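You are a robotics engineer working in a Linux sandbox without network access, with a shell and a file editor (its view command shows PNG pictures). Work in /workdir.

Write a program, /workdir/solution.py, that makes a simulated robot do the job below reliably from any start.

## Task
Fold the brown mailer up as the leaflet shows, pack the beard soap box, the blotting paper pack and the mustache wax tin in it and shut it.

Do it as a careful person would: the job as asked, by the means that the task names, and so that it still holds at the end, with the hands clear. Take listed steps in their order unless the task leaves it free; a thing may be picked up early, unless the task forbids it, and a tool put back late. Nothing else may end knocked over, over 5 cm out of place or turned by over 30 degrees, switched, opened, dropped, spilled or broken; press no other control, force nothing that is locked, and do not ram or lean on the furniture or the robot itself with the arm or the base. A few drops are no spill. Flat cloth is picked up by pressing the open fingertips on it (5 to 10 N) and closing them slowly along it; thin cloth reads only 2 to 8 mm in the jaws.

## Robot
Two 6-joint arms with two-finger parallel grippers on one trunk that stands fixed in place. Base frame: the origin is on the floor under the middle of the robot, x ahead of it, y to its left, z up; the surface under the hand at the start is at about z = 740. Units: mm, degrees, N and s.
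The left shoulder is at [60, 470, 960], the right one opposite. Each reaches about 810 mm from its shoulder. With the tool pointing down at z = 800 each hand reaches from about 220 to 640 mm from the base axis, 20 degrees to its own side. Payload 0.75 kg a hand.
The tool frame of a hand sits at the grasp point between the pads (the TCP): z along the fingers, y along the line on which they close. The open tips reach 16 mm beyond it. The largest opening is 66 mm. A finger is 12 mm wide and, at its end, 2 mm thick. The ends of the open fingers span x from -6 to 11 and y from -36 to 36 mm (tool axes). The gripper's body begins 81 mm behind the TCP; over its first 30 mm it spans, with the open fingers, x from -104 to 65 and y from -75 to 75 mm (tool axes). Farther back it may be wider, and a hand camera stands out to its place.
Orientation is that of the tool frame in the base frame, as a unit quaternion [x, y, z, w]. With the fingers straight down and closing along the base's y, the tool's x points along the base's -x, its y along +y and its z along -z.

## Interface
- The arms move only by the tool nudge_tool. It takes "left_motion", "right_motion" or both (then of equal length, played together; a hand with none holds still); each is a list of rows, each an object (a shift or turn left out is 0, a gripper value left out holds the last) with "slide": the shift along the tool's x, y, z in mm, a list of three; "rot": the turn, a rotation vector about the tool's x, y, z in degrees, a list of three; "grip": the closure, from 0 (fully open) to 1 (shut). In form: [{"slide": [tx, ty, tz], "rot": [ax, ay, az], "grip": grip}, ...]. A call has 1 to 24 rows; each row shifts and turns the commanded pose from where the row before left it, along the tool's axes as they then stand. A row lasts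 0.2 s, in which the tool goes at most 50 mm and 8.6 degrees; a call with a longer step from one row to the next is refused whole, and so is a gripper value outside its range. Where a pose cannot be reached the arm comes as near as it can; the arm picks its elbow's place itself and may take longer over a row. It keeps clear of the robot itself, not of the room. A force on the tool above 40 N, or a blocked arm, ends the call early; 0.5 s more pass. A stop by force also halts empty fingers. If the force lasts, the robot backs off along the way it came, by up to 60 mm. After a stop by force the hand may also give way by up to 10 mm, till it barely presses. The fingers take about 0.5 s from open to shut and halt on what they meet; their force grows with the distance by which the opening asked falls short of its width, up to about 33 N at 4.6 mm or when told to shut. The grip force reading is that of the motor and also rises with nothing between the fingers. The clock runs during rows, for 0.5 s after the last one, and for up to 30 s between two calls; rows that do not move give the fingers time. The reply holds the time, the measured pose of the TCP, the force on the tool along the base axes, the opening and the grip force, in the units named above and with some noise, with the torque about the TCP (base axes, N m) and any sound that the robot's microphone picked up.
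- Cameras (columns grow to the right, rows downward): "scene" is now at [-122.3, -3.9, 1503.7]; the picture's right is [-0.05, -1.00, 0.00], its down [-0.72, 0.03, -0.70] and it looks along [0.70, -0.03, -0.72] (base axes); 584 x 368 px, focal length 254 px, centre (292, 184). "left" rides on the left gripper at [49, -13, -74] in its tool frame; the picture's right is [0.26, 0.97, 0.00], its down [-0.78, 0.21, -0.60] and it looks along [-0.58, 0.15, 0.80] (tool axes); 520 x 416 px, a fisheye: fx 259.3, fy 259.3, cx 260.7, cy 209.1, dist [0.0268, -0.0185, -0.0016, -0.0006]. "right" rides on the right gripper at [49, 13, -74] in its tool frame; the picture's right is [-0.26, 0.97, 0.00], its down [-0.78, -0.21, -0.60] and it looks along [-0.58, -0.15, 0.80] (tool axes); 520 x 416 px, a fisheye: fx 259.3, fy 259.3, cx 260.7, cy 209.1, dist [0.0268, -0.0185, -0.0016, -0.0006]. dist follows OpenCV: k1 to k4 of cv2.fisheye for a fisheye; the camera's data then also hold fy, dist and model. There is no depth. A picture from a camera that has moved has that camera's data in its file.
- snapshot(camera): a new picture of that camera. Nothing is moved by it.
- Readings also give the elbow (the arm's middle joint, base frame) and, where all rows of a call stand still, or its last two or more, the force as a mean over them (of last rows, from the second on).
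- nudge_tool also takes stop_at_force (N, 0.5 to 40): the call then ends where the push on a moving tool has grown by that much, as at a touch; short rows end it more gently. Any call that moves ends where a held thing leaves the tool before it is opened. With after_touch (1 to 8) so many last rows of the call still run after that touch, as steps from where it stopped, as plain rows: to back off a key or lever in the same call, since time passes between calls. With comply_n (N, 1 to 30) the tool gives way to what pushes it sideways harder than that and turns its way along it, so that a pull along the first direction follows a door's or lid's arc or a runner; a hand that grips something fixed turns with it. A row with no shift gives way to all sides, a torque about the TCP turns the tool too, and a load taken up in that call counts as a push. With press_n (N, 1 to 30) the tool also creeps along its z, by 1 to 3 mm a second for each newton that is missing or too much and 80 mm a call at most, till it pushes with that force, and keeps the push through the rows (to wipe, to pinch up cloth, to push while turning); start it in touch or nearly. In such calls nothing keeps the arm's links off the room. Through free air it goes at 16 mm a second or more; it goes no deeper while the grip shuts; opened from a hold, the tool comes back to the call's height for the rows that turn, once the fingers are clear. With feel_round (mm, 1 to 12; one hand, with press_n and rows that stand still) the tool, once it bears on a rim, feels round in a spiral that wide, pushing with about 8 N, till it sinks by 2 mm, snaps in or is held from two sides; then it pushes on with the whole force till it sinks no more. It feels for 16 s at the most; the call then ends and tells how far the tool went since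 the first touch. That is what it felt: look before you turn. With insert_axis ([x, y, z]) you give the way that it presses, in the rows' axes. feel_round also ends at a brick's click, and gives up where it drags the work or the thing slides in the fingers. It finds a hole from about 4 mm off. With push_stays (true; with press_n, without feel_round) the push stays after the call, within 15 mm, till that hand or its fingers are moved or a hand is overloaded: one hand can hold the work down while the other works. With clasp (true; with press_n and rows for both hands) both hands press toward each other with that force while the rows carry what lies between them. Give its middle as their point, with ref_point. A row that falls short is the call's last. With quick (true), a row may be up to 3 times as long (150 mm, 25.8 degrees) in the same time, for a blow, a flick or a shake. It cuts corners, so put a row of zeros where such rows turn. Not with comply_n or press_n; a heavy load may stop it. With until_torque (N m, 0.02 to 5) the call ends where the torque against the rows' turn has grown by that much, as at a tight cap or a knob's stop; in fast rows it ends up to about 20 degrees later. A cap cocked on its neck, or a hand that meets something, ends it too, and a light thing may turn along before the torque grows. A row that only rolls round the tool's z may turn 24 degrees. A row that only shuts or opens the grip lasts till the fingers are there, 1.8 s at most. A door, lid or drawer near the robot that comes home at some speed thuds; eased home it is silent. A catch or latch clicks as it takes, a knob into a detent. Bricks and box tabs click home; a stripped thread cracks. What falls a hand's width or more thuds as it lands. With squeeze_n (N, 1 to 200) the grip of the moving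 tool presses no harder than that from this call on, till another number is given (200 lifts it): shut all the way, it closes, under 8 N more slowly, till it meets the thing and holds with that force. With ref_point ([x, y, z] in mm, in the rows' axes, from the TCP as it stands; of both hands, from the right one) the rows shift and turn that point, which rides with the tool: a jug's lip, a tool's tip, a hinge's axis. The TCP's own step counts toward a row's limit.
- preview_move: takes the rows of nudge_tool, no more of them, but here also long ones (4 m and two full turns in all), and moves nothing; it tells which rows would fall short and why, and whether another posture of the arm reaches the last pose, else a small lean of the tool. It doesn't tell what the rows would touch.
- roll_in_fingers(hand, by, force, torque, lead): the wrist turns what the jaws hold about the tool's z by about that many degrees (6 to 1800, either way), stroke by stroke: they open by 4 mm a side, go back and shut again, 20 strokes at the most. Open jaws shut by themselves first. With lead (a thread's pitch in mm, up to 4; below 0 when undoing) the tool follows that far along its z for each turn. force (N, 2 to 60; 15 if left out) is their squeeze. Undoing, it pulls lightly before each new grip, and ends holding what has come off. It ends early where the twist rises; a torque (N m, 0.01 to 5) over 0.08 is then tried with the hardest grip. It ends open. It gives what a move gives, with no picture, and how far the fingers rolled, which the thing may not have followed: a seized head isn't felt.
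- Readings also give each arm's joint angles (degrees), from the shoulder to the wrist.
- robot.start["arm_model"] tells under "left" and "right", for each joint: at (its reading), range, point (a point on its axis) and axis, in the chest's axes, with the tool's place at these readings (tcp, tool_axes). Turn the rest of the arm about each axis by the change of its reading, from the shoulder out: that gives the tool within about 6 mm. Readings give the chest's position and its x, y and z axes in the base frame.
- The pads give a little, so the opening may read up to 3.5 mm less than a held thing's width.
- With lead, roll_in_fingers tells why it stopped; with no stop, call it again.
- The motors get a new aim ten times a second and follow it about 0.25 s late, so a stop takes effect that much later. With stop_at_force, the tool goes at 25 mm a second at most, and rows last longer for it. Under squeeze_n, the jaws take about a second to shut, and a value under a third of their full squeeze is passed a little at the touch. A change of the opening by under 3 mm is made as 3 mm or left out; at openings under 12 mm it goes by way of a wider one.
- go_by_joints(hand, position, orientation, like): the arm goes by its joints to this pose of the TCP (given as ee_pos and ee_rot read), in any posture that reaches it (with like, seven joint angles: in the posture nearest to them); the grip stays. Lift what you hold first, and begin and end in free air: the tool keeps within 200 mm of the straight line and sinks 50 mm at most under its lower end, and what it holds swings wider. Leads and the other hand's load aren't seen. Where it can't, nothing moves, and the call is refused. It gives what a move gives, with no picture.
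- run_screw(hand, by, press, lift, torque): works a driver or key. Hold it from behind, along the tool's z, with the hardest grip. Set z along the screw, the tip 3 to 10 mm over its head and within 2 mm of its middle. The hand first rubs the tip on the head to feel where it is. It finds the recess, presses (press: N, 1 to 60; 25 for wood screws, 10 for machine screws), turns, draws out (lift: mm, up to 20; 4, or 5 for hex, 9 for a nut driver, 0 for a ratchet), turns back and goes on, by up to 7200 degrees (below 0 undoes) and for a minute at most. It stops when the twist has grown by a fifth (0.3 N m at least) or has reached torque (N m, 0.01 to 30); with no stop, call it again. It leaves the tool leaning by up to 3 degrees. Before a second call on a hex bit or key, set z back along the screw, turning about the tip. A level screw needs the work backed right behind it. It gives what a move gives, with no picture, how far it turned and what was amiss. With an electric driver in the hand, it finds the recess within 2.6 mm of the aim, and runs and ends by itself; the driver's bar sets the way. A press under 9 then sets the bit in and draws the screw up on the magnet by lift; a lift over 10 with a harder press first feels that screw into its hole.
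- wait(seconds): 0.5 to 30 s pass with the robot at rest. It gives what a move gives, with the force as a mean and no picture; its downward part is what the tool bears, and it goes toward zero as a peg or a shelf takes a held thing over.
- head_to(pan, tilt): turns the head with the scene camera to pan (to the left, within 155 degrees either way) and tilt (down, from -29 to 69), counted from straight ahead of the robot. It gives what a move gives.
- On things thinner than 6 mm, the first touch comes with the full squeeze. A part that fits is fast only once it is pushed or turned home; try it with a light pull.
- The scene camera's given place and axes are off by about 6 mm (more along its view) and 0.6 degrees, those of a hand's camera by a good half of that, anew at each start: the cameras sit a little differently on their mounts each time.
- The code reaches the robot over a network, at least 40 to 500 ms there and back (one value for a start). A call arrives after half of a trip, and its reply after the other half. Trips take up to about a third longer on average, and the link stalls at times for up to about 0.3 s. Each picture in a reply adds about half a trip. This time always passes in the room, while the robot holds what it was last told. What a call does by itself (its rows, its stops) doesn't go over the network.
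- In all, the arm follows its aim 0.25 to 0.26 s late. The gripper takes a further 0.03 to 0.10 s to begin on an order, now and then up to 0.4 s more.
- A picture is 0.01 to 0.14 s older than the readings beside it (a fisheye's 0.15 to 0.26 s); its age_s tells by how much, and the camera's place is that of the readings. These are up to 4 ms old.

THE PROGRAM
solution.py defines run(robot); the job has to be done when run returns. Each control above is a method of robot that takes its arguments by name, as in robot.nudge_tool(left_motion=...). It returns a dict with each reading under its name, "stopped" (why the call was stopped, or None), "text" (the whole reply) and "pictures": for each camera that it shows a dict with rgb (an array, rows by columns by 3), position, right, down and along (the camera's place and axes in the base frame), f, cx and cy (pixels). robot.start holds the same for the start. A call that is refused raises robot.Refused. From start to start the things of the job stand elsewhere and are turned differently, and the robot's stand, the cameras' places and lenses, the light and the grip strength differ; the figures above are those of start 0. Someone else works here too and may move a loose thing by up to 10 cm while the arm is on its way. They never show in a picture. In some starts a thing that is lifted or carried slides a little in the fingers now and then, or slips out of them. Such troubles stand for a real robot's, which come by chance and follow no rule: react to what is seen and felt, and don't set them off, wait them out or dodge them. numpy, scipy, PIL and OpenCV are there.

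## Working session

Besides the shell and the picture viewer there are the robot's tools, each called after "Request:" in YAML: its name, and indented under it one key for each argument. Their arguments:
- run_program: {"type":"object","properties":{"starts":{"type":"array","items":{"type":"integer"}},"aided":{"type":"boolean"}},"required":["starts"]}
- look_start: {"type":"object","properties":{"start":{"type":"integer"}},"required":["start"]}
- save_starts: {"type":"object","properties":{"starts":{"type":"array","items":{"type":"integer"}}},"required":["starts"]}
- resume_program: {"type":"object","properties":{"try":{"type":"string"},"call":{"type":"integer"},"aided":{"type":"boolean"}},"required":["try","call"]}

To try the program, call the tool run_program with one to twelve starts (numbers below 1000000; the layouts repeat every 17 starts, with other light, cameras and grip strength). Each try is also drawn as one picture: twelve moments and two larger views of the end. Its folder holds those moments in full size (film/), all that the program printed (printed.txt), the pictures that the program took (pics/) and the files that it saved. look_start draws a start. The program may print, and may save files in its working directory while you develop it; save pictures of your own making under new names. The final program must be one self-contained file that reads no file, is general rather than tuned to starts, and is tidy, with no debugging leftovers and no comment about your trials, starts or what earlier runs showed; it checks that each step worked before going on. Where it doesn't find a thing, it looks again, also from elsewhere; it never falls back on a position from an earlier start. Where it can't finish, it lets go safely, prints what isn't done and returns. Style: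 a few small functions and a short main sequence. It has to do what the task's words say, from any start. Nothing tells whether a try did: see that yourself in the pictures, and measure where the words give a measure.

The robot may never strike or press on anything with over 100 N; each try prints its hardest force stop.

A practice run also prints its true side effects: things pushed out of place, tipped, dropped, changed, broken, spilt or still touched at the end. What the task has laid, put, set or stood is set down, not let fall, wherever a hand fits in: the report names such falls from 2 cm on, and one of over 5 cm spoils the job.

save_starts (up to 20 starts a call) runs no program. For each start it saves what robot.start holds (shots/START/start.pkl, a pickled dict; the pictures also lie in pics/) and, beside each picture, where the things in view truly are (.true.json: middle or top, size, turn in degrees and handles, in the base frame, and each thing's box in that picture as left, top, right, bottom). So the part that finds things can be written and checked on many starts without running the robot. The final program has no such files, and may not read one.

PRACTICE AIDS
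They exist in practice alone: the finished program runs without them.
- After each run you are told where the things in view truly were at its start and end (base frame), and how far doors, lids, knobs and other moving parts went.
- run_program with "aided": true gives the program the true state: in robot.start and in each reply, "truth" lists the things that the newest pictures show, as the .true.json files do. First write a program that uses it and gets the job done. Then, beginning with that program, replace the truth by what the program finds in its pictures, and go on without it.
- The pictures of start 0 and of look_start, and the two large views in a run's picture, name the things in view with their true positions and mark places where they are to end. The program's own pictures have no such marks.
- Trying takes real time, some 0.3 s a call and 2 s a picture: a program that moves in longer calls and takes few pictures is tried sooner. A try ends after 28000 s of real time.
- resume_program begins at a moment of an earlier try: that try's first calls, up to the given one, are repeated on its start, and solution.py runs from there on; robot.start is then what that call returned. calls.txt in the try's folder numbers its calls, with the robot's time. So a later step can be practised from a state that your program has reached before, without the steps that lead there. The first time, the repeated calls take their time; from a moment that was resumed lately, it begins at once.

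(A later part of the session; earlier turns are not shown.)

```bash
cd /workdir && ls runs/080_start163/ && grep -i -E "paper|soap|tin" runs/080_start163/printed.txt | head -20; cat src/85_pack.py; sed -n 1,80p src/40_vision.py
```

```text
calls.txt
film
film.png
pics
printed.txt
solution.py
Stopped (the beard soap box is nowhere to be seen). Not done: make room for the work, fold the mailer up, pack it, shut it
# ---------------------------------------------------------------- picking and placing

SLOT = {SOAP: (2, 48), PAPER: (-6, 1), TIN: (14, -52)}
LEAN = {SOAP: 16, PAPER: 8, TIN: -16}
GRASP_HEIGHT, TILT = 5.0, 15.0
HAND_BOXES = np.array([[(-14, -46, -15), (16, 46, 17)], [(-29, -62, -72), (31, 62, -15)], [(-116, -78, -230), (71, 78, -68)]])


def look_for(rig, camera, name):
    picture = rig.picture(camera)
    view = rig.belief.camera(camera, picture)
    first, second = strengths(picture)
    thing = find_thing(picture, view, name, first) or find_thing(picture, view, name, second)
    report(rig, camera, name, thing)
    return thing


def look_twice(rig, camera, name):
    """Grain may make a patch of a thing's colour, but not twice in one place."""
    first = look_for(rig, camera, name)
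    second = first and look_for(rig, camera, name)
    return second if second and np.linalg.norm(first.place - second.place) < 15 else None


def locate(rig, name):
    """Look for a thing from the head, then from each hand. While it lies still, a close look at it counts for more."""
    thing = look_twice(rig, "scene", name)
    for x, y in ((380, 400), (480, 260), (340, 200)):
        for hand, s in SIDE.items():
            if thing is None:
                rig.swing(hand, at(attitude(180), (x, y * s, 1000), OPENING))
                thing = look_twice(rig, hand, name)
                if thing is None or thing.place[1] * s < 0:
                    thing = look_twice(rig, "scene", name)
                rig.swing(hand, post(hand))
    if thing is None:
        raise Unfinished(f"the {name} is nowhere to be seen")
    close = rig.close_looks.get(name)
    return close if close and np.linalg.norm(close.place - thing.place) < 20 else thing


def bearing(hand, point):
    x, y = (point - shoulder(hand))[:2]
    return np.degrees(np.arctan2(y, x))


def grasp_way(thing, heading, tilt, gap=OPENING):
    return at(attitude(heading, tilt, heading + 180), thing.place + GRASP_HEIGHT * UP, gap)


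def obstacles(rig):
    """Points on the raised card and on the robot's own ledge."""
    poses = fold(rig.belief.angles())
    card = np.concatenate([apply(rig.belief.box() @ poses[n], EDGE_POINT[EDGE_PANEL == k]) for k, n in enumerate(NAMES)])
    return np.concatenate([card[card[:, 2] > TABLE + 6], [(175, y, 825) for y in range(-600, 600, 10)]])


def gets_at(hand, way, points):
    """Whether a hand can come down to a waypoint, within its arm's limits and clear of these points."""
    tools = [way.shifted(z * UP).tool for z in (0, 35, 70, 120)]
    inside = (apply(inv(tool), points)[:, None] for tool in tools)
    return all(room(hand, tool) > 0 for tool in tools[:3]) and not any(
        np.all((p > HAND_BOXES[:, 0]) & (p < HAND_BOXES[:, 1]), 2).any() for p in inside)


def choose_grasp(rig, thing, tilts):
    """The hand, heading and tilt that reach a thing across its width with the most room."""
    headings = range(0, 360, 15) if thing.name == TIN else (thing.heading, thing.heading + 180)
    options, points = [], obstacles(rig)
    for hand, heading, tilt in product(SIDE, headings, tilts):
        way = grasp_way(thing, heading, tilt)
        if gets_at(hand, way, points):
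            twist = (SIDE[hand] * (heading - bearing(hand, thing.place))) % 360
            score = min(room(hand, way.tool), 8) - abs(tilt - TILT) - abs(twist - 70) / 20 + SIDE[hand] * thing.place[1] / 10
            options.append((score, hand, heading, tilt))
    return max(options)[1:] if options else None


def pick(rig, thing, hand, heading, tilt):
    """Hover, look again and take hold. Returns the thing as it lay and the heading of the hand."""
    arm = rig.arms[hand]
    rig.hands[hand].swing(grasp_way(thing, heading, tilt).shifted(150 * UP))
    rig.close_looks[thing.name], sure = None, False
    for height in (100, 65, 35):
        rig.go(hand, grasp_way(thing, heading, tilt).shifted(height * UP), step=25)
        seen = look_for(rig, hand, thing.name)
        if seen:
            rig.close_looks[thing.name], shift = seen, np.linalg.norm(seen.place - thing.place)
            turned = 0 if thing.name == TIN else (seen.heading - heading + 90) % 180 - 90
            if shift > 30 or abs(turned) > 20:
                raise Unfinished(f"the {thing.name} is not where it was")
            thing, heading, sure = seen, heading + turned, shift < 9 or height == 35
    if not sure:
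        raise Unfinished(f"the {thing.name} is not seen lying under the hand")
    way = grasp_way(thing, heading, tilt)
    rig.go(hand, way.shifted(8 * UP), step=10)
    if arm.force[2] > 10:
        raise Unfinished(f"the {thing.name} is under a finger")
    rig.settle(hand, 1.5)
    rig.go(hand, way, step=5)
    rig.grip(hand, 0)
    rig.carrying, rig.close_looks[thing.name] = hand, None
    rig.go(hand, arm.way.shifted(30 * UP), step=10)
    check_hold(arm, thing)
    return thing, heading


def check_hold(arm, thing):
    if abs(arm.gap - thing.size[1] + 1) > 6:
        raise Unfinished(f"the {thing.name} is not in the fingers")


def carry(rig, hand, start, end, point, tilt):
    """Move a held thing level to a point, and there turn the hand to a heading the way that the wrist can go."""
    origin = apply(rig.arms[hand].way.tool, TIP)
    first, last = (start - bearing(hand, origin)) % 360, (end - bearing(hand, point)) % 360
    stages = [(place, first) for place in np.linspace(origin, point, 4)[1:]]
    stages += [(point, twist) for twist in np.linspace(first, last, 2 + int(abs(last - first) / 20))[1:]]
    headings = [bearing(hand, place) + twist for place, twist in stages]
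    rig.go(hand, *[at(attitude(h, tilt, h + 180), place) for h, (place, _) in zip(headings, stages)])


def set_down(rig, hand, way, thing):
    """Lower a held thing until it stands, and let go."""
    arm = rig.arms[hand]
    rig.go(hand, way.shifted(22 * UP), step=10)
    rig.settle(hand, 1.5)
    check_hold(arm, thing)
    rig.feel(hand, way.shifted(16 * UP), 3.0, reach=28, step=1.5)
    say('down', thing.name, arm.tip() - apply(way.tool, TIP), arm.gap, arm.force)
    rig.go(hand, arm.way.shifted(1 * UP))
    rig.carrying = None
    rig.grip(hand, thing.size[1] + 3)
    rig.go(hand, arm.way.shifted(-25 * arm.way.tool[:3, 2]), step=6)


def put_in(rig, hand, thing, heading):
    """Carry a held thing over the side wall and set it in its place, the hand leaning away from what is beside it."""
    hand = rig.hands[hand]
    u, v = SLOT[thing.name] * hand.mirror[:2]
    lean, tilt = LEAN[thing.name] * hand.side, TILT + max(u - 4, 0) / 2
    stance = 0, np.hypot(tilt, lean), np.degrees(np.arctan2(-lean, -tilt))
    carry(rig, hand.name, heading, rig.belief.place()[2], apply(rig.belief.box(), (-40, 310 * hand.side, 35)), TILT)
    over = (-6, 175, 35), (-6, 150, 85), (-6, v - 1.5 * lean, 85)
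    hand.go(*[hand.way(np.array(point), (0, TILT, 180)) for point in over], step=20)
    check_hold(hand.arm, thing)
    rig.look(hand.name)
    hand.go(hand.way(np.array([u - 4, v - lean, 60]), stance))
    set_down(rig, hand.name, hand.way(np.array([u, v, GRASP_HEIGHT + CARD / 2]), stance), thing)
    hand.go(hand.way(np.array([-6, v - 1.5 * lean, 90]), stance, hand.arm.way.gap))
    hand.leave((-15, 60, 80))


def slide(rig, name, start, end):
    """Draw a thing in or beside the mailer to another place, with the fingertips on its top."""
    side = "left" if start[1] > -15 else "right"
    hand, stance, above = rig.hands[side], (20, 45, 110), (-10, 30, 50)
    if abs(start[1]) < FLOOR_V:
        rig.hands[OTHER[side]].hold_ridge()
        stance, above = (0, 20, 180), (-15, 0, 50)
    start, end = start * hand.mirror[:2], end * hand.mirror[:2]
    hand.land(start, stance, 8, above, height=42, reach=38)
    hand.draw(hand.along((*(end - start), 0)))
    watch(hand, hand)
    hand.leave((0, 0, 30), above)


def draw_in(rig, thing):
    """Draw a thing that lies too far, too near or too close to the card for a grasp some way toward free table."""
    hand, points = rig.hands["left" if thing.place[1] > 0 else "right"], obstacles(rig)
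    shift = 75 * unit((430, 400 * hand.side, TABLE) - thing.place)
    ways = [at(attitude(toward + side, 45, toward), thing.place + thing.size[2] * UP)
            for toward, side in product(range(0, 360, 15), (90, -90))]
    ways = [way for way in ways if gets_at(hand.name, way, points) and gets_at(hand.name, way.shifted(shift), points)]
    if not ways:
        raise Unfinished(f"no hand gets at the {thing.name}")
    way = max(ways, key=lambda way: min(room(hand.name, way.tool), 10) - 0.4 * shift @ way.tool[:3, 2])
    hand.swing(way.shifted(110 * UP, OPENING))
    hand.go(way.shifted(60 * UP, OPENING), step=25)
    seen = look_for(rig, hand.name, thing.name) or thing
    if np.linalg.norm(seen.place - thing.place) > 30:
        raise Unfinished(f"the {thing.name} is not where it was")
    way = way.shifted(seen.place - thing.place + 8 * UP)
    hand.go(way.shifted(20 * UP), way.shifted(4 * UP))
    rig.settle(hand.name, 2.0)
    rig.feel(hand.name, way, 2.0, reach=18, step=1.0)
    rig.press(hand.name, 8)
    hand.draw(shift)
    rig.close_looks[thing.name] = None
    hand.leave((0, 0, 20), (0, 0, 70))


def out_of_the_way(rig, place):
    """Whether a thing there is clear of the hands' work and of the blank on its way to the bench."""
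    stages = np.linspace(rig.belief.place(), NEAR, 6)
    swept = np.concatenate([apply(box_at(stage), EDGE_POINT) for stage in stages])
    return abs(place[1]) > 335 and np.linalg.norm((swept - place)[:, :2], axis=1).min() > 50


def park(rig, thing, others):
    """Set a thing down beside the work, turned so that it is easy to take again."""
    grasp = choose_grasp(rig, thing, (15, 5, 25, 35, -15, -25, -35))
    if grasp is None:
        draw_in(rig, thing)
        return
    hand, heading, tilt = grasp
    thing, heading = pick(rig, thing, hand, heading, tilt)
    places = [np.array([x, y * SIDE[hand], TABLE]) for x in range(300, 541, 20) for y in range(365, 486, 30)]
    place = min(places, key=lambda p: np.linalg.norm(p - thing.place) + 1000 * (not out_of_the_way(rig, p))
                + 10 * sum(max(0, 100 - np.linalg.norm(p - other.place)) for other in others))
    twist = (SIDE[hand] * (heading - bearing(hand, thing.place))) % 360
    end = bearing(hand, place) + SIDE[hand] * np.clip(twist, 50, 310)
    carry(rig, hand, heading, end, place + 35 * UP, tilt)
    set_down(rig, hand, at(attitude(end, tilt, end + 180), place + GRASP_HEIGHT * UP), thing)
    rig.hands[hand].leave((0, 0, 110))


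def in_the_way(rig):
    things = [locate(rig, name) for name in SIZE]
    return [t for t in things if not out_of_the_way(rig, t.place)], things


def clear_bench(rig):
    near, things = in_the_way(rig)
    for thing in near:
        park(rig, thing, [t for t in things if t is not thing])
        things = [locate(rig, name) if name == thing.name else t for name, t in zip(SIZE, things)]


def pack(rig, name, waiting):
    """Put a thing in the mailer. One that lies badly for that is first moved to where it lies better."""
    thing = locate(rig, name)
    grasp, (u, v, _) = choose_grasp(rig, thing, [TILT]), apply(inv(rig.belief.box()), thing.place)
    if grasp is not None:
        put_in(rig, grasp[0], *pick(rig, thing, *grasp))
    elif FLOOR_V < abs(v) < 190 and u < FLOOR_U:
        slide(rig, name, (u, v), (-30, 240 * np.sign(v)))
    else:
        park(rig, thing, [locate(rig, other) for other in waiting])


def place_inside(rig, name):
    """Where the last pictures show a thing in the mailer, or None. Walls hide parts of it, so each only tells a bearing."""
    weights, places = [], []
    for camera, picture in rig.pictures.items():
        view = rig.belief.camera(camera, picture)
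        for place, _, _ in patches(picture, view, name, TABLE + CARD, strengths(picture)[0]):
            place, eye = apply(inv(rig.belief.box()), [place, view[:3, 3]])[:, :2]
            if abs(place[0]) < FLOOR_U and abs(place[1]) < 80:
                weights.append(np.eye(2) - 0.98 * np.outer(unit(place - eye), unit(place - eye)))
                places.append(weights[-1] @ place)
    return np.linalg.solve(sum(weights), sum(places)) if len(places) > 1 else None


def arrange(rig, names):
    """Draw back to its place what lies so far off that a wing or the next thing would come down on it."""
    for name in 2 * names:
        place = place_inside(rig, name)
        say('lies', name[:5], place)
        if place is not None and np.any(np.abs(place - SLOT[name]) > (16, 12 if name == PAPER else 5)):
            attempt(rig, f"shift the {name}", lambda: slide(rig, name, place, SLOT[name]))


# ---------------------------------------------------------------- pictures

class Picture:
    """A camera picture with its lens model."""

    def __init__(self, data):
        axes = np.array([data["right"], data["down"], data["along"]]).T
        self.pose = pose(Rotation.from_matrix(axes).as_matrix(), data["position"])
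        self.focal = np.array([data["f"], data.get("fy", data["f"])])
        self.centre = np.array([data["cx"], data["cy"]])
        self.dist = data.get("dist") if data.get("model") == "fisheye" else None
        self.rgb = cv2.GaussianBlur(data["rgb"].astype(np.float32), (0, 0), 0.6)
        soft = cv2.GaussianBlur(self.rgb, (0, 0), 0.8) + 4
        self.warmth = np.log(soft[..., 0] / soft[..., 2])
        self.light = soft.max(2)
        self.white = np.percentile(self.light, 90)
        self.dark = self.light < 0.36 * self.white
        tint = np.log(soft[..., ::2] / soft[..., 1:2]) @ (1, 1j)
        self.tint = tint - np.mean(tint[self.light >= 0.98 * self.white])

    def bent(self, angle):
        return angle * np.polyval([*self.dist[::-1], 1], angle * angle)

    def project(self, points):
        """Pixels of points given in the camera's frame."""
        if self.dist is None:
            scale = 1 / np.maximum(points[..., 2], 1e-3)
        else:
            r = np.hypot(points[..., 0], points[..., 1]) + 1e-9
            scale = self.bent(np.minimum(np.arctan2(r, points[..., 2]), 1.5)) / r
        return self.centre + self.focal * points[..., :2] * scale[..., None]

    def rays(self, pixels):
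        xy = (np.asarray(pixels, float) - self.centre) / self.focal
        if self.dist is None:
            return unit(np.concatenate([xy, np.ones_like(xy[..., :1])], -1))
        r = np.linalg.norm(xy, axis=-1, keepdims=True) + 1e-9
        angle = np.minimum(r, 1.4)
        for _ in range(5):
            angle = np.minimum(angle + r - self.bent(angle), 1.5)
        return np.concatenate([xy / r * np.sin(angle), np.cos(angle)], -1)

    def coloured(self, hue, strength):
        """The pixels of a hue: a direction in the plane of log(red / green) and log(blue / green)."""
        tint = self.tint * np.exp(-1j * np.radians(hue))
        return (tint.real > strength) & (np.abs(tint.imag) < 0.5 * tint.real) & (self.light > 0.15 * self.white)

    def inside(self, pixels, margin=4):
        size = np.array(self.dark.shape[::-1])
        return np.all((pixels > margin) & (pixels < size - 1 - margin), -1)


def sample(image, pixels):
    return map_coordinates(image, [pixels[..., 1], pixels[..., 0]], order=1, mode="nearest", output=np.float32)


def profiles(image, pixels, normals, offsets, spread=1.0):
    """The image along each normal, averaged over three parallel lines."""
    line = pixels[:, None] + normals[:, None] * offsets[None, :, None]
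    along = (normals[:, ::-1] * (1, -1))[:, None] * spread
    return sum(sample(image, line + k * along) for k in (-1, 0, 1)) / 3


def best_peak(score, offsets, reach):
    """The offset and height of each row's best local maximum, nearer ones preferred."""
    peak = np.zeros_like(score, bool)
    peak[:, 1:-1] = (score[:, 1:-1] >= score[:, :-2]) & (score[:, 1:-1] > score[:, 2:])
    peak &= np.abs(offsets) <= reach
    k = np.argmax(np.where(peak, score * (1 - 0.5 * (offsets / reach) ** 2), -1), 1).clip(1, len(offsets) - 2)
    rows = np.arange(len(score))
    a, b, c = score[rows, k - 1], score[rows, k], score[rows, k + 1]
    shift = np.clip(0.5 * (c - a) / np.maximum(2 * b - a - c, 1e-9), -0.5, 0.5)
    return offsets[k] + shift * (offsets[1] - offsets[0]), np.where(peak[rows, k], b, 0)


def visible_edges(picture, camera, angles):
    """The edge samples that the camera (its pose in the mailer's frame) should see."""
    poses = fold(angles)
    to_camera = np.array([inv(camera) @ poses[n] for n in NAMES])[EDGE_PANEL]
    rot, shift = to_camera[:, :3, :3], to_camera[:, :3, 3]
```

```bash
cd /workdir && python3 -c "
from PIL import Image
a=Image.open('runs/080_start163/pics/155_scene.png'); a.resize((1168,736),Image.LANCZOS).save('/tmp/a.png')"
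```

```text
(no output)
```

View /tmp/a.png

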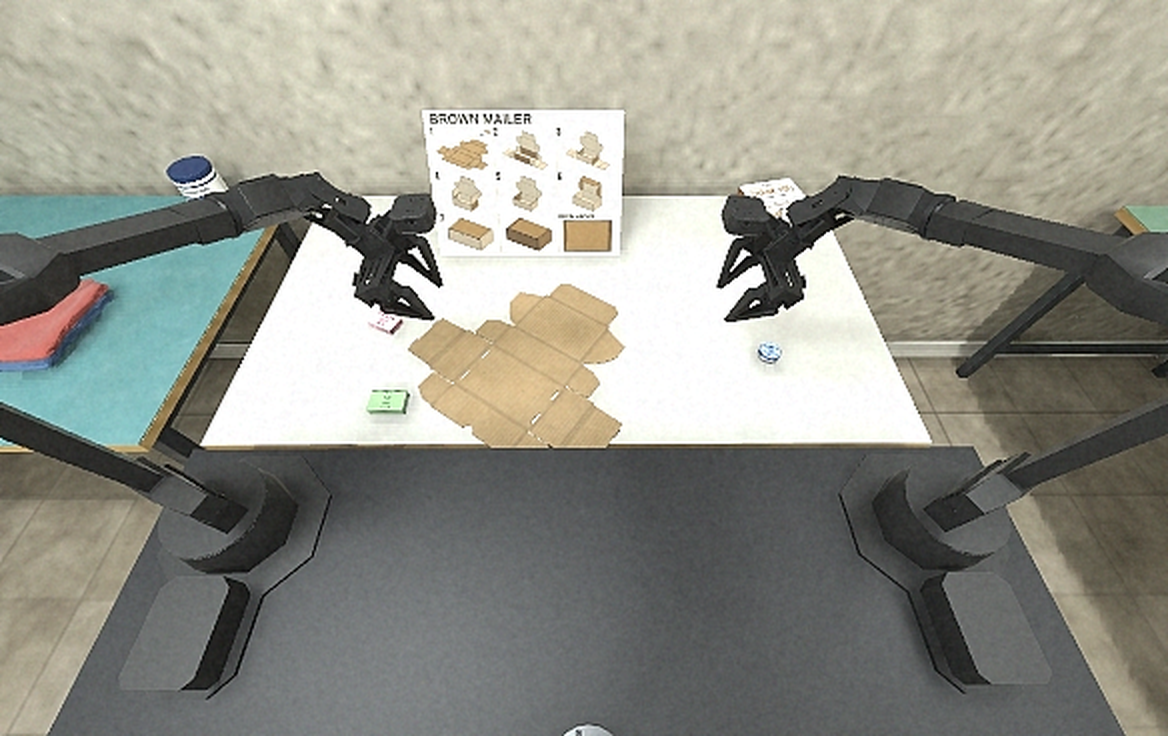

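Request:
run_program:
  starts: [163,172,173,174,175,176,177,178,179,180,181,182]

```text
start 163: the program ran to its end; ended at 1882 s after 1105 calls; force stops 0; side effects: none; picture: runs/081_start163/film.png
truly, at the start (base frame, mm): brown mailer middle [353.0, 145.0, 741.0], turned -125.0 degrees; beard soap box middle [329.0, 353.0, 750.0], turned 88.0 degrees; brown mailer inside top [356.0, 143.0, 743.0], turned -125.0 degrees; blotting paper pack middle [505.0, 416.0, 749.0], turned 64.0 degrees; mustache wax tin middle [425.0, -329.0, 749.0], turned 79.0 degrees; brown mailer right wall top middle [262.0, 13.0, 741.0], turned to 0.0 degrees (shut 90.0, open 0.0); brown mailer right inner wall middle [243.0, -15.0, 741.0], turned to 0.0 degrees (shut 90.0, open 0.0); brown mailer right outer wall middle [282.0, 42.0, 741.0], turned to -0.0 degrees (shut 90.0, open 0.0); brown mailer right back ear middle [359.0, 1.0, 741.0], turned to 0.0 degrees (shut 90.0, open 0.0); brown mailer left inner wall middle [463.0, 305.0, 741.0], turned to 0.0 degrees (shut 90.0, open 0.0); brown mailer left front ear middle [347.0, 289.0, 741.0], turned to -0.0 degrees (shut 90.0, open 0.0); brown mailer left wall top middle [444.0, 277.0, 741.0], turned to 0.0 degrees (shut 90.0, open 0.0); brown mailer right front ear middle [217.0, 99.0, 741.0], turned to -0.0 degrees (shut 90.0, open 0.0); brown mailer left outer wall middle [424.0, 248.0, 741.0], turned to -0.0 degrees (shut 90.0, open 0.0); brown mailer right lid wing middle [437.0, -41.0, 741.0], turned to 0.0 degrees (shut 90.0, open 0.0); brown mailer back wall middle [426.0, 95.0, 741.0], turned to -0.0 degrees (shut 90.0, open 0.0)
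truly, at the end (base frame, mm): brown mailer left wall top middle [375.0, 100.0, 805.0], turned to 89.9 degrees (shut 90.0, open 0.0); brown mailer right wall top middle [379.0, -81.0, 804.0], turned to 91.5 degrees (shut 90.0, open 0.0); brown mailer left outer wall middle [375.0, 103.0, 773.0], turned to 89.6 degrees (shut 90.0, open 0.0); brown mailer left lid wing middle [376.0, 90.0, 779.0], turned to 93.3 degrees (shut 90.0, open 0.0); brown mailer right outer wall middle [379.0, -84.0, 773.0], turned to 89.6 degrees (shut 90.0, open 0.0); brown mailer left inner wall middle [375.0, 96.0, 774.0], turned to 89.4 degrees (shut 90.0, open 0.0); brown mailer right lid wing middle [380.0, -72.0, 779.0], turned to 91.0 degrees (shut 90.0, open 0.0); brown mailer right inner wall middle [379.0, -77.0, 773.0], turned to 87.8 degrees (shut 90.0, open 0.0); brown mailer lid middle [377.0, 10.0, 802.0], turned to 91.3 degrees (shut 90.0, open 0.0); brown mailer front wall middle [320.0, 8.0, 773.0], turned to 89.3 degrees (shut 90.0, open 0.0)
truly, parts that move: brown mailer right wall top turns from 90 (shut) to 0 (open) degrees: 0 at the start, 0 to 99.4 on the way, 91.5 at the end; brown mailer right inner wall turns from 90 (shut) to 0 (open) degrees: 0 at the start, -0.1 to 110.3 on the way, 87.8 at the end; brown mailer right outer wall turns from 90 (shut) to 0 (open) degrees: -0 at the start, -0.1 to 90.5 on the way, 89.6 at the end; brown mailer right back ear turns from 90 (shut) to 0 (open) degrees: 0 at the start, -64.6 to 152.7 on the way, 89.5 at the end; brown mailer left inner wall turns from 90 (shut) to 0 (open) degrees: 0 at the start, -0.1 to 110.3 on the way, 89.4 at the end; brown mailer left front ear turns from 90 (shut) to 0 (open) degrees: -0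 at the start, -65.9 to 155.8 on the way, 89.5 at the end; brown mailer left wall top turns from 90 (shut) to 0 (open) degrees: 0 at the start, 0 to 99.4 on the way, 89.9 at the end; brown mailer right front ear turns from 90 (shut) to 0 (open) degrees: -0 at the start, -65.9 to 156 on the way, 89.5 at the end
pack the beard soap box: a move was stopped: stopped in row 9 (left hand): the held thing left the tool; the commanded pose is now the measured one
The mailer is folded, packed and shut.

start 172: the program ran to its end; ended at 1950 s after 1278 calls; force stops 0; side effects: none; picture: runs/081_start172/film.png
truly, at the start (base frame, mm): brown mailer middle [304.0, 24.0, 741.0], turned -53.0 degrees; beard soap box middle [506.0, 433.0, 750.0], turned -14.0 degrees; brown mailer inside top [307.0, 26.0, 743.0], turned -53.0 degrees; blotting paper pack middle [417.0, 326.0, 749.0], turned 148.0 degrees; mustache wax tin middle [507.0, -234.0, 749.0], turned -134.0 degrees; brown mailer right outer wall middle [379.0, -76.0, 741.0], turned to -0.0 degrees (shut 90.0, open 0.0); brown mailer right wall top middle [400.0, -104.0, 741.0], turned to 0.0 degrees (shut 90.0, open 0.0); brown mailer right front ear middle [303.0, -120.0, 741.0], turned to -0.0 degrees (shut 90.0, open 0.0); brown mailer right inner wall middle [420.0, -132.0, 741.0], turned to 0.0 degrees (shut 90.0, open 0.0); brown mailer right back ear middle [442.0, -16.0, 741.0], turned to 0.0 degrees (shut 90.0, open 0.0); brown mailer front wall middle [234.0, -29.0, 741.0], turned to 0.0 degrees (shut 90.0, open 0.0); brown mailer left lid wing middle [381.0, 213.0, 741.0], turned to 0.0 degrees (shut 90.0, open 0.0); brown mailer back wall middle [375.0, 77.0, 741.0],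 turned to -0.0 degrees (shut 90.0, open 0.0); brown mailer left back ear middle [305.0, 168.0, 741.0], turned to 0.0 degrees (shut 90.0, open 0.0); brown mailer tuck flap middle [510.0, 178.0, 741.0], turned to -0.0 degrees (shut 90.0, open 0.0); brown mailer right lid wing middle [507.0, 44.0, 741.0], turned to 0.0 degrees (shut 90.0, open 0.0)
truly, at the end (base frame, mm): brown mailer left wall top middle [374.0, 100.0, 804.0], turned to 92.9 degrees (shut 90.0, open 0.0); brown mailer right wall top middle [370.0, -81.0, 804.0], turned to 93.0 degrees (shut 90.0, open 0.0); brown mailer left outer wall middle [374.0, 103.0, 773.0], turned to 89.6 degrees (shut 90.0, open 0.0); brown mailer right outer wall middle [370.0, -84.0, 773.0], turned to 89.6 degrees (shut 90.0, open 0.0); brown mailer left lid wing middle [375.0, 90.0, 779.0], turned to 92.1 degrees (shut 90.0, open 0.0); brown mailer right lid wing middle [372.0, -72.0, 779.0], turned to 92.5 degrees (shut 90.0, open 0.0); brown mailer left inner wall middle [374.0, 96.0, 773.0], turned to 86.4 degrees (shut 90.0, open 0.0); brown mailer right inner wall middle [371.0, -77.0, 773.0], turned to 86.3 degrees (shut 90.0, open 0.0); brown mailer lid middle [373.0, 9.0, 802.0], turned to 91.5 degrees (shut 90.0, open 0.0); brown mailer front wall middle [315.0, 10.0, 773.0], turned to 89.3 degrees (shut 90.0, open 0.0); brown mailer back wall middle [428.0, 8.0, 773.0], turned to 90.9 degrees (shut 90.0, open 0.0); leaflet middle [718.0, 75.0, 873.0], turned -87.0 degrees
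truly, parts that move: brown mailer right outer wall turns from 90 (shut) to 0 (open) degrees: -0 at the start, -0.1 to 90.4 on the way, 89.6 at the end; brown mailer right wall top turns from 90 (shut) to 0 (open) degrees: 0 at the start, 0 to 99.3 on the way, 93 at the end; brown mailer right front ear turns from 90 (shut) to 0 (open) degrees: -0 at the start, -68.7 to 153.5 on the way, 89.5 at the end; brown mailer right inner wall turns from 90 (shut) to 0 (open) degrees: 0 at the start, -0.1 to 111 on the way, 86.3 at the end; brown mailer right back ear turns from 90 (shut) to 0 (open) degrees: 0 at the start, -45.6 to 155.7 on the way, 89.5 at the end; brown mailer front wall turns from 90 (shut) to 0 (open) degrees: 0 at the start, 0 to 158.1 on the way, 89.3 at the end; brown mailer left lid wing turns from 90 (shut) to 0 (open) degrees: 0 at the start, -0.4 to 158.2 on the way, 92.1 at the end; brown mailer back wall turns from 90 (shut) to 0 (open) degrees: -0 at the start, -0 to 152.4 on the way, 90.9 at the end
The mailer is folded, packed and shut.

start 173: the program ran to its end; ended at 2229 s after 1222 calls; force stops 0; side effects: none; picture: runs/081_start173/film.png
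truly, at the start (base frame, mm): brown mailer middle [262.0, 169.0, 741.0], turned -58.0 degrees; beard soap box middle [298.0, 400.0, 750.0], turned 59.0 degrees; brown mailer inside top [265.0, 172.0, 743.0], turned -58.0 degrees; blotting paper pack middle [432.0, 460.0, 749.0], turned 112.0 degrees; mustache wax tin middle [362.0, -213.0, 749.0], turned -57.0 degrees; brown mailer right front ear middle [249.0, 26.0, 741.0], turned to -0.0 degrees (shut 90.0, open 0.0); brown mailer right outer wall middle [328.0, 63.0, 741.0], turned to -0.0 degrees (shut 90.0, open 0.0); brown mailer right wall top middle [346.0, 34.0, 741.0], turned to 0.0 degrees (shut 90.0, open 0.0); brown mailer right inner wall middle [364.0, 5.0, 741.0], turned to 0.0 degrees (shut 90.0, open 0.0); brown mailer front wall middle [187.0, 123.0, 741.0], turned to 0.0 degrees (shut 90.0, open 0.0); brown mailer right back ear middle [396.0, 118.0, 741.0], turned to 0.0 degrees (shut 90.0, open 0.0); brown mailer back wall middle [337.0, 216.0, 741.0], turned to -0.0 degrees (shut 90.0, open 0.0); brown mailer right lid wing middle [466.0, 172.0, 741.0], turned to 0.0 degrees (shut 90.0, open 0.0); brown mailer lid middle [410.0, 262.0, 741.0], turned to -0.0 degrees (shut 90.0, open 0.0); brown mailer left outer wall middle [196.0, 276.0, 741.0], turned to -0.0 degrees (shut 90.0, open 0.0); brown mailer left back ear middle [275.0, 313.0, 741.0], turned to 0.0 degrees (shut 90.0, open 0.0)
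truly, at the end (base frame, mm): brown mailer right wall top middle [367.0, -83.0, 804.0], turned to 91.6 degrees (shut 90.0, open 0.0); brown mailer left wall top middle [365.0, 98.0, 805.0], turned to 88.9 degrees (shut 90.0, open 0.0); brown mailer right outer wall middle [367.0, -86.0, 773.0], turned to 89.6 degrees (shut 90.0, open 0.0); brown mailer right lid wing middle [368.0, -74.0, 779.0], turned to 91.9 degrees (shut 90.0, open 0.0); brown mailer left outer wall middle [365.0, 101.0, 773.0], turned to 89.6 degrees (shut 90.0, open 0.0); brown mailer right inner wall middle [367.0, -79.0, 773.0], turned to 87.7 degrees (shut 90.0, open 0.0); brown mailer left lid wing middle [366.0, 88.0, 779.0], turned to 93.0 degrees (shut 90.0, open 0.0); brown mailer left inner wall middle [365.0, 94.0, 774.0], turned to 90.4 degrees (shut 90.0, open 0.0); brown mailer lid middle [367.0, 8.0, 802.0], turned to 91.5 degrees (shut 90.0, open 0.0); brown mailer front wall middle [309.0, 7.0, 773.0], turned to 89.3 degrees (shut 90.0, open 0.0); brown mailer back wall middle [422.0, 8.0, 773.0], turned to 90.9 degrees (shut 90.0, open 0.0); leaflet middle [707.0, 107.0, 873.0], turned -92.0 degrees
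truly, parts that move: brown mailer right front ear turns from 90 (shut) to 0 (open) degrees: -0 at the start, -66.4 to 153.9 on the way, 89.5 at the end; brown mailer right outer wall turns from 90 (shut) to 0 (open) degrees: -0 at the start, -0.1 to 90.4 on the way, 89.6 at the end; brown mailer right wall top turns from 90 (shut) to 0 (open) degrees: 0 at the start, 0 to 99.1 on the way, 91.6 at the end; brown mailer right inner wall turns from 90 (shut) to 0 (open) degrees: 0 at the start, -0.1 to 108.1 on the way, 87.7 at the end; brown mailer front wall turns from 90 (shut) to 0 (open) degrees: 0 at the start, 0 to 157.4 on the way, 89.3 at the end; brown mailer right back ear turns from 90 (shut) to 0 (open) degrees: 0 at the start, -48.5 to 146.6 on the way, 89.5 at the end; brown mailer back wall turns from 90 (shut) to 0 (open) degrees: -0 at the start, -0 to 153.5 on the way, 90.9 at the end; brown mailer right lid wing turns from 90 (shut) to 0 (open) degrees: 0 at the start, 0 to 157 on the way, 91.9 at the end
The mailer is folded, packed and shut.

start 174: the program ran to its end; ended at 1701 s after 1035 calls; force stops 0; side effects: none; picture: runs/081_start174/film.png
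truly, at the start (base frame, mm): brown mailer middle [298.0, 93.0, 741.0], turned -116.0 degrees; beard soap box middle [472.0, 318.0, 750.0], turned 56.0 degrees; brown mailer inside top [301.0, 91.0, 743.0], turned -116.0 degrees; blotting paper pack middle [363.0, 453.0, 749.0], turned 28.0 degrees; mustache wax tin middle [289.0, -332.0, 749.0], turned 94.0 degrees; brown mailer right outer wall middle [242.0, -19.0, 741.0], turned to -0.0 degrees (shut 90.0, open 0.0); brown mailer right back ear middle [324.0, -49.0, 741.0], turned to 0.0 degrees (shut 90.0, open 0.0); brown mailer right wall top middle [227.0, -50.0, 741.0], turned to 0.0 degrees (shut 90.0, open 0.0); brown mailer right inner wall middle [211.0, -81.0, 741.0], turned to 0.0 degrees (shut 90.0, open 0.0); brown mailer back wall middle [377.0, 54.0, 741.0], turned to -0.0 degrees (shut 90.0, open 0.0); brown mailer right front ear middle [169.0, 28.0, 741.0], turned to -0.0 degrees (shut 90.0, open 0.0); brown mailer left inner wall middle [384.0, 267.0, 741.0], turned to 0.0 degrees (shut 90.0, open 0.0); brown mailer right lid wing middle [408.0, -79.0, 741.0], turned to 0.0 degrees (shut 90.0, open 0.0); brown mailer left wall top middle [368.0, 236.0, 741.0], turned to 0.0 degrees (shut 90.0, open 0.0); brown mailer left front ear middle [271.0, 234.0, 741.0], turned to -0.0 degrees (shut 90.0, open 0.0); brown mailer front wall middle [219.0, 132.0, 741.0], turned to 0.0 degrees (shut 90.0, open 0.0)
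truly, at the end (base frame, mm): brown mailer left wall top middle [367.0, 104.0, 804.0], turned to 92.7 degrees (shut 90.0, open 0.0); brown mailer right wall top middle [367.0, -76.0, 804.0], turned to 93.0 degrees (shut 90.0, open 0.0); brown mailer left outer wall middle [367.0, 108.0, 773.0], turned to 89.6 degrees (shut 90.0, open 0.0); brown mailer left lid wing middle [368.0, 94.0, 779.0], turned to 94.9 degrees (shut 90.0, open 0.0); brown mailer right outer wall middle [367.0, -79.0, 773.0], turned to 89.6 degrees (shut 90.0, open 0.0); brown mailer left inner wall middle [367.0, 100.0, 773.0], turned to 86.7 degrees (shut 90.0, open 0.0); brown mailer right lid wing middle [368.0, -68.0, 779.0], turned to 90.9 degrees (shut 90.0, open 0.0); brown mailer right inner wall middle [367.0, -72.0, 773.0], turned to 86.3 degrees (shut 90.0, open 0.0); brown mailer lid middle [367.0, 14.0, 802.0], turned to 91.5 degrees (shut 90.0, open 0.0); brown mailer front wall middle [310.0, 14.0, 773.0], turned to 89.4 degrees (shut 90.0, open 0.0)
truly, parts that move: brown mailer right outer wall turns from 90 (shut) to 0 (open) degrees: -0 at the start, -0.1 to 90.5 on the way, 89.6 at the end; brown mailer right back ear turns from 90 (shut) to 0 (open) degrees: 0 at the start, -51.4 to 153.3 on the way, 89.5 at the end; brown mailer right wall top turns from 90 (shut) to 0 (open) degrees: 0 at the start, 0 to 99.4 on the way, 93 at the end; brown mailer right inner wall turns from 90 (shut) to 0 (open) degrees: 0 at the start, -0.1 to 108.6 on the way, 86.3 at the end; brown mailer back wall turns from 90 (shut) to 0 (open) degrees: -0 at the start, -0 to 154.1 on the way, 90.9 at the end; brown mailer right front ear turns from 90 (shut) to 0 (open) degrees: -0 at the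 start, -70.6 to 160.2 on the way, 89.5 at the end; brown mailer left inner wall turns from 90 (shut) to 0 (open) degrees: 0 at the start, -0.1 to 110.6 on the way, 86.7 at the end; brown mailer right lid wing turns from 90 (shut) to 0 (open) degrees: 0 at the start, -1.2 to 156 on the way, 90.9 at the end
The mailer is folded, packed and shut.

start 175: the program ran to its end; ended at 1767 s after 1076 calls; force stops 0; side effects: none; picture: runs/081_start175/film.png
truly, at the start (base frame, mm): brown mailer middle [286.0, -6.0, 741.0], turned -73.0 degrees; beard soap box middle [555.0, 398.0, 750.0], turned 2.0 degrees; brown mailer inside top [290.0, -5.0, 743.0], turned -73.0 degrees; blotting paper pack middle [320.0, 297.0, 749.0], turned 103.0 degrees; mustache wax tin middle [311.0, -330.0, 749.0], turned -166.0 degrees; brown mailer right back ear middle [403.0, -90.0, 741.0], turned to 0.0 degrees (shut 90.0, open 0.0); brown mailer right outer wall middle [323.0, -125.0, 741.0], turned to -0.0 degrees (shut 90.0, open 0.0); brown mailer back wall middle [370.0, 20.0, 741.0], turned to -0.0 degrees (shut 90.0, open 0.0); brown mailer right wall top middle [333.0, -159.0, 741.0], turned to 0.0 degrees (shut 90.0, open 0.0); brown mailer right inner wall middle [343.0, -192.0, 741.0], turned to 0.0 degrees (shut 90.0, open 0.0); brown mailer right lid wing middle [484.0, -55.0, 741.0], turned to 0.0 degrees (shut 90.0, open 0.0); brown mailer right front ear middle [237.0, -141.0, 741.0], turned to -0.0 degrees (shut 90.0, open 0.0); brown mailer lid middle [453.0, 45.0, 741.0], turned to -0.0 degrees (shut 90.0, open 0.0); brown mailer front wall middle [202.0, -32.0, 741.0], turned to 0.0 degrees (shut 90.0, open 0.0); brown mailer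 left back ear middle [335.0, 129.0, 741.0], turned to 0.0 degrees (shut 90.0, open 0.0); brown mailer left inner wall middle [229.0, 180.0, 741.0], turned to 0.0 degrees (shut 90.0, open 0.0)
truly, at the end (base frame, mm): brown mailer left wall top middle [372.0, 111.0, 805.0], turned to 88.5 degrees (shut 90.0, open 0.0); brown mailer right wall top middle [373.0, -70.0, 804.0], turned to 93.7 degrees (shut 90.0, open 0.0); brown mailer left outer wall middle [372.0, 114.0, 773.0], turned to 89.6 degrees (shut 90.0, open 0.0); brown mailer left lid wing middle [373.0, 102.0, 780.0], turned to 92.4 degrees (shut 90.0, open 0.0); brown mailer left inner wall middle [372.0, 107.0, 774.0], turned to 90.9 degrees (shut 90.0, open 0.0); brown mailer right outer wall middle [374.0, -73.0, 773.0], turned to 89.6 degrees (shut 90.0, open 0.0); brown mailer right lid wing middle [374.0, -61.0, 780.0], turned to 91.9 degrees (shut 90.0, open 0.0); brown mailer right inner wall middle [373.0, -66.0, 773.0], turned to 85.6 degrees (shut 90.0, open 0.0); brown mailer lid middle [373.0, 21.0, 803.0], turned to 90.7 degrees (shut 90.0, open 0.0); brown mailer front wall middle [316.0, 20.0, 773.0], turned to 89.3 degrees (shut 90.0, open 0.0); brown mailer back wall middle [429.0, 21.0, 773.0], turned to 90.9 degrees (shut 90.0, open 0.0); leaflet middle [720.0, 104.0, 873.0], turned -86.0 degrees
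truly, parts that move: brown mailer right back ear turns from 90 (shut) to 0 (open) degrees: 0 at the start, -61.5 to 150.3 on the way, 89.5 at the end; brown mailer right outer wall turns from 90 (shut) to 0 (open) degrees: -0 at the start, -0.1 to 90.4 on the way, 89.6 at the end; brown mailer back wall turns from 90 (shut) to 0 (open) degrees: -0 at the start, -0 to 157.3 on the way, 90.9 at the end; brown mailer right wall top turns from 90 (shut) to 0 (open) degrees: 0 at the start, 0 to 99.7 on the way, 93.7 at the end; brown mailer right inner wall turns from 90 (shut) to 0 (open) degrees: 0 at the start, -0.1 to 105.1 on the way, 85.6 at the end; brown mailer right lid wing turns from 90 (shut) to 0 (open) degrees: 0 at the start, 0 to 157.7 on the way, 91.9 at the end; brown mailer right front ear turns from 90 (shut) to 0 (open) degrees: -0 at the start, -69.1 to 149.7 on the way, 89.5 at the end; brown mailer lid turns from 90 (shut) to 0 (open) degrees: -0 at the start, -9.4 to 91.5 on the way, 90.7 at the end
The mailer is folded, packed and shut.

start 176: the program ran to its end; ended at 2207 s after 1248 calls; force stops 0; side effects: none; picture: runs/081_start176/film.png
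truly, at the start (base frame, mm): brown mailer middle [310.0, 95.0, 741.0], turned -105.0 degrees; beard soap box middle [475.0, 303.0, 750.0], turned 72.0 degrees; brown mailer inside top [314.0, 94.0, 743.0], turned -105.0 degrees; blotting paper pack middle [359.0, 413.0, 749.0], turned 150.0 degrees; mustache wax tin middle [437.0, -261.0, 749.0], turned -22.0 degrees; brown mailer right outer wall middle [277.0, -26.0, 741.0], turned to -0.0 degrees (shut 90.0, open 0.0); brown mailer right wall top middle [268.0, -59.0, 741.0], turned to 0.0 degrees (shut 90.0, open 0.0); brown mailer right back ear middle [363.0, -39.0, 741.0], turned to 0.0 degrees (shut 90.0, open 0.0); brown mailer left wall top middle [353.0, 249.0, 741.0], turned to 0.0 degrees (shut 90.0, open 0.0); brown mailer right front ear middle [196.0, 7.0, 741.0], turned to -0.0 degrees (shut 90.0, open 0.0); brown mailer left outer wall middle [343.0, 215.0, 741.0], turned to -0.0 degrees (shut 90.0, open 0.0); brown mailer left inner wall middle [362.0, 282.0, 741.0], turned to 0.0 degrees (shut 90.0, open 0.0); brown mailer right inner wall middle [259.0, -92.0, 741.0], turned to 0.0 degrees (shut 90.0, open 0.0); brown mailer left front ear middle [257.0, 229.0, 741.0], turned to -0.0 degrees (shut 90.0, open 0.0); brown mailer back wall middle [395.0, 72.0, 741.0], turned to -0.0 degrees (shut 90.0, open 0.0); brown mailer front wall middle [226.0, 118.0, 741.0], turned to 0.0 degrees (shut 90.0, open 0.0)
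truly, at the end (base frame, mm): brown mailer right wall top middle [366.0, -85.0, 804.0], turned to 91.7 degrees (shut 90.0, open 0.0); brown mailer left wall top middle [370.0, 96.0, 805.0], turned to 89.7 degrees (shut 90.0, open 0.0); brown mailer right outer wall middle [366.0, -88.0, 773.0], turned to 89.6 degrees (shut 90.0, open 0.0); brown mailer right lid wing middle [367.0, -75.0, 779.0], turned to 93.7 degrees (shut 90.0, open 0.0); brown mailer right inner wall middle [366.0, -81.0, 773.0], turned to 87.6 degrees (shut 90.0, open 0.0); brown mailer left outer wall middle [370.0, 99.0, 773.0], turned to 89.6 degrees (shut 90.0, open 0.0); brown mailer left lid wing middle [371.0, 87.0, 779.0], turned to 92.1 degrees (shut 90.0, open 0.0); brown mailer left inner wall middle [370.0, 92.0, 774.0], turned to 89.6 degrees (shut 90.0, open 0.0); brown mailer lid middle [369.0, 5.0, 802.0], turned to 91.5 degrees (shut 90.0, open 0.0); brown mailer front wall middle [311.0, 7.0, 773.0], turned to 89.4 degrees (shut 90.0, open 0.0); brown mailer back wall middle [424.0, 4.0, 773.0], turned to 90.9 degrees (shut 90.0, open 0.0); leaflet middle [731.0, -69.0, 873.0], turned -104.0 degrees
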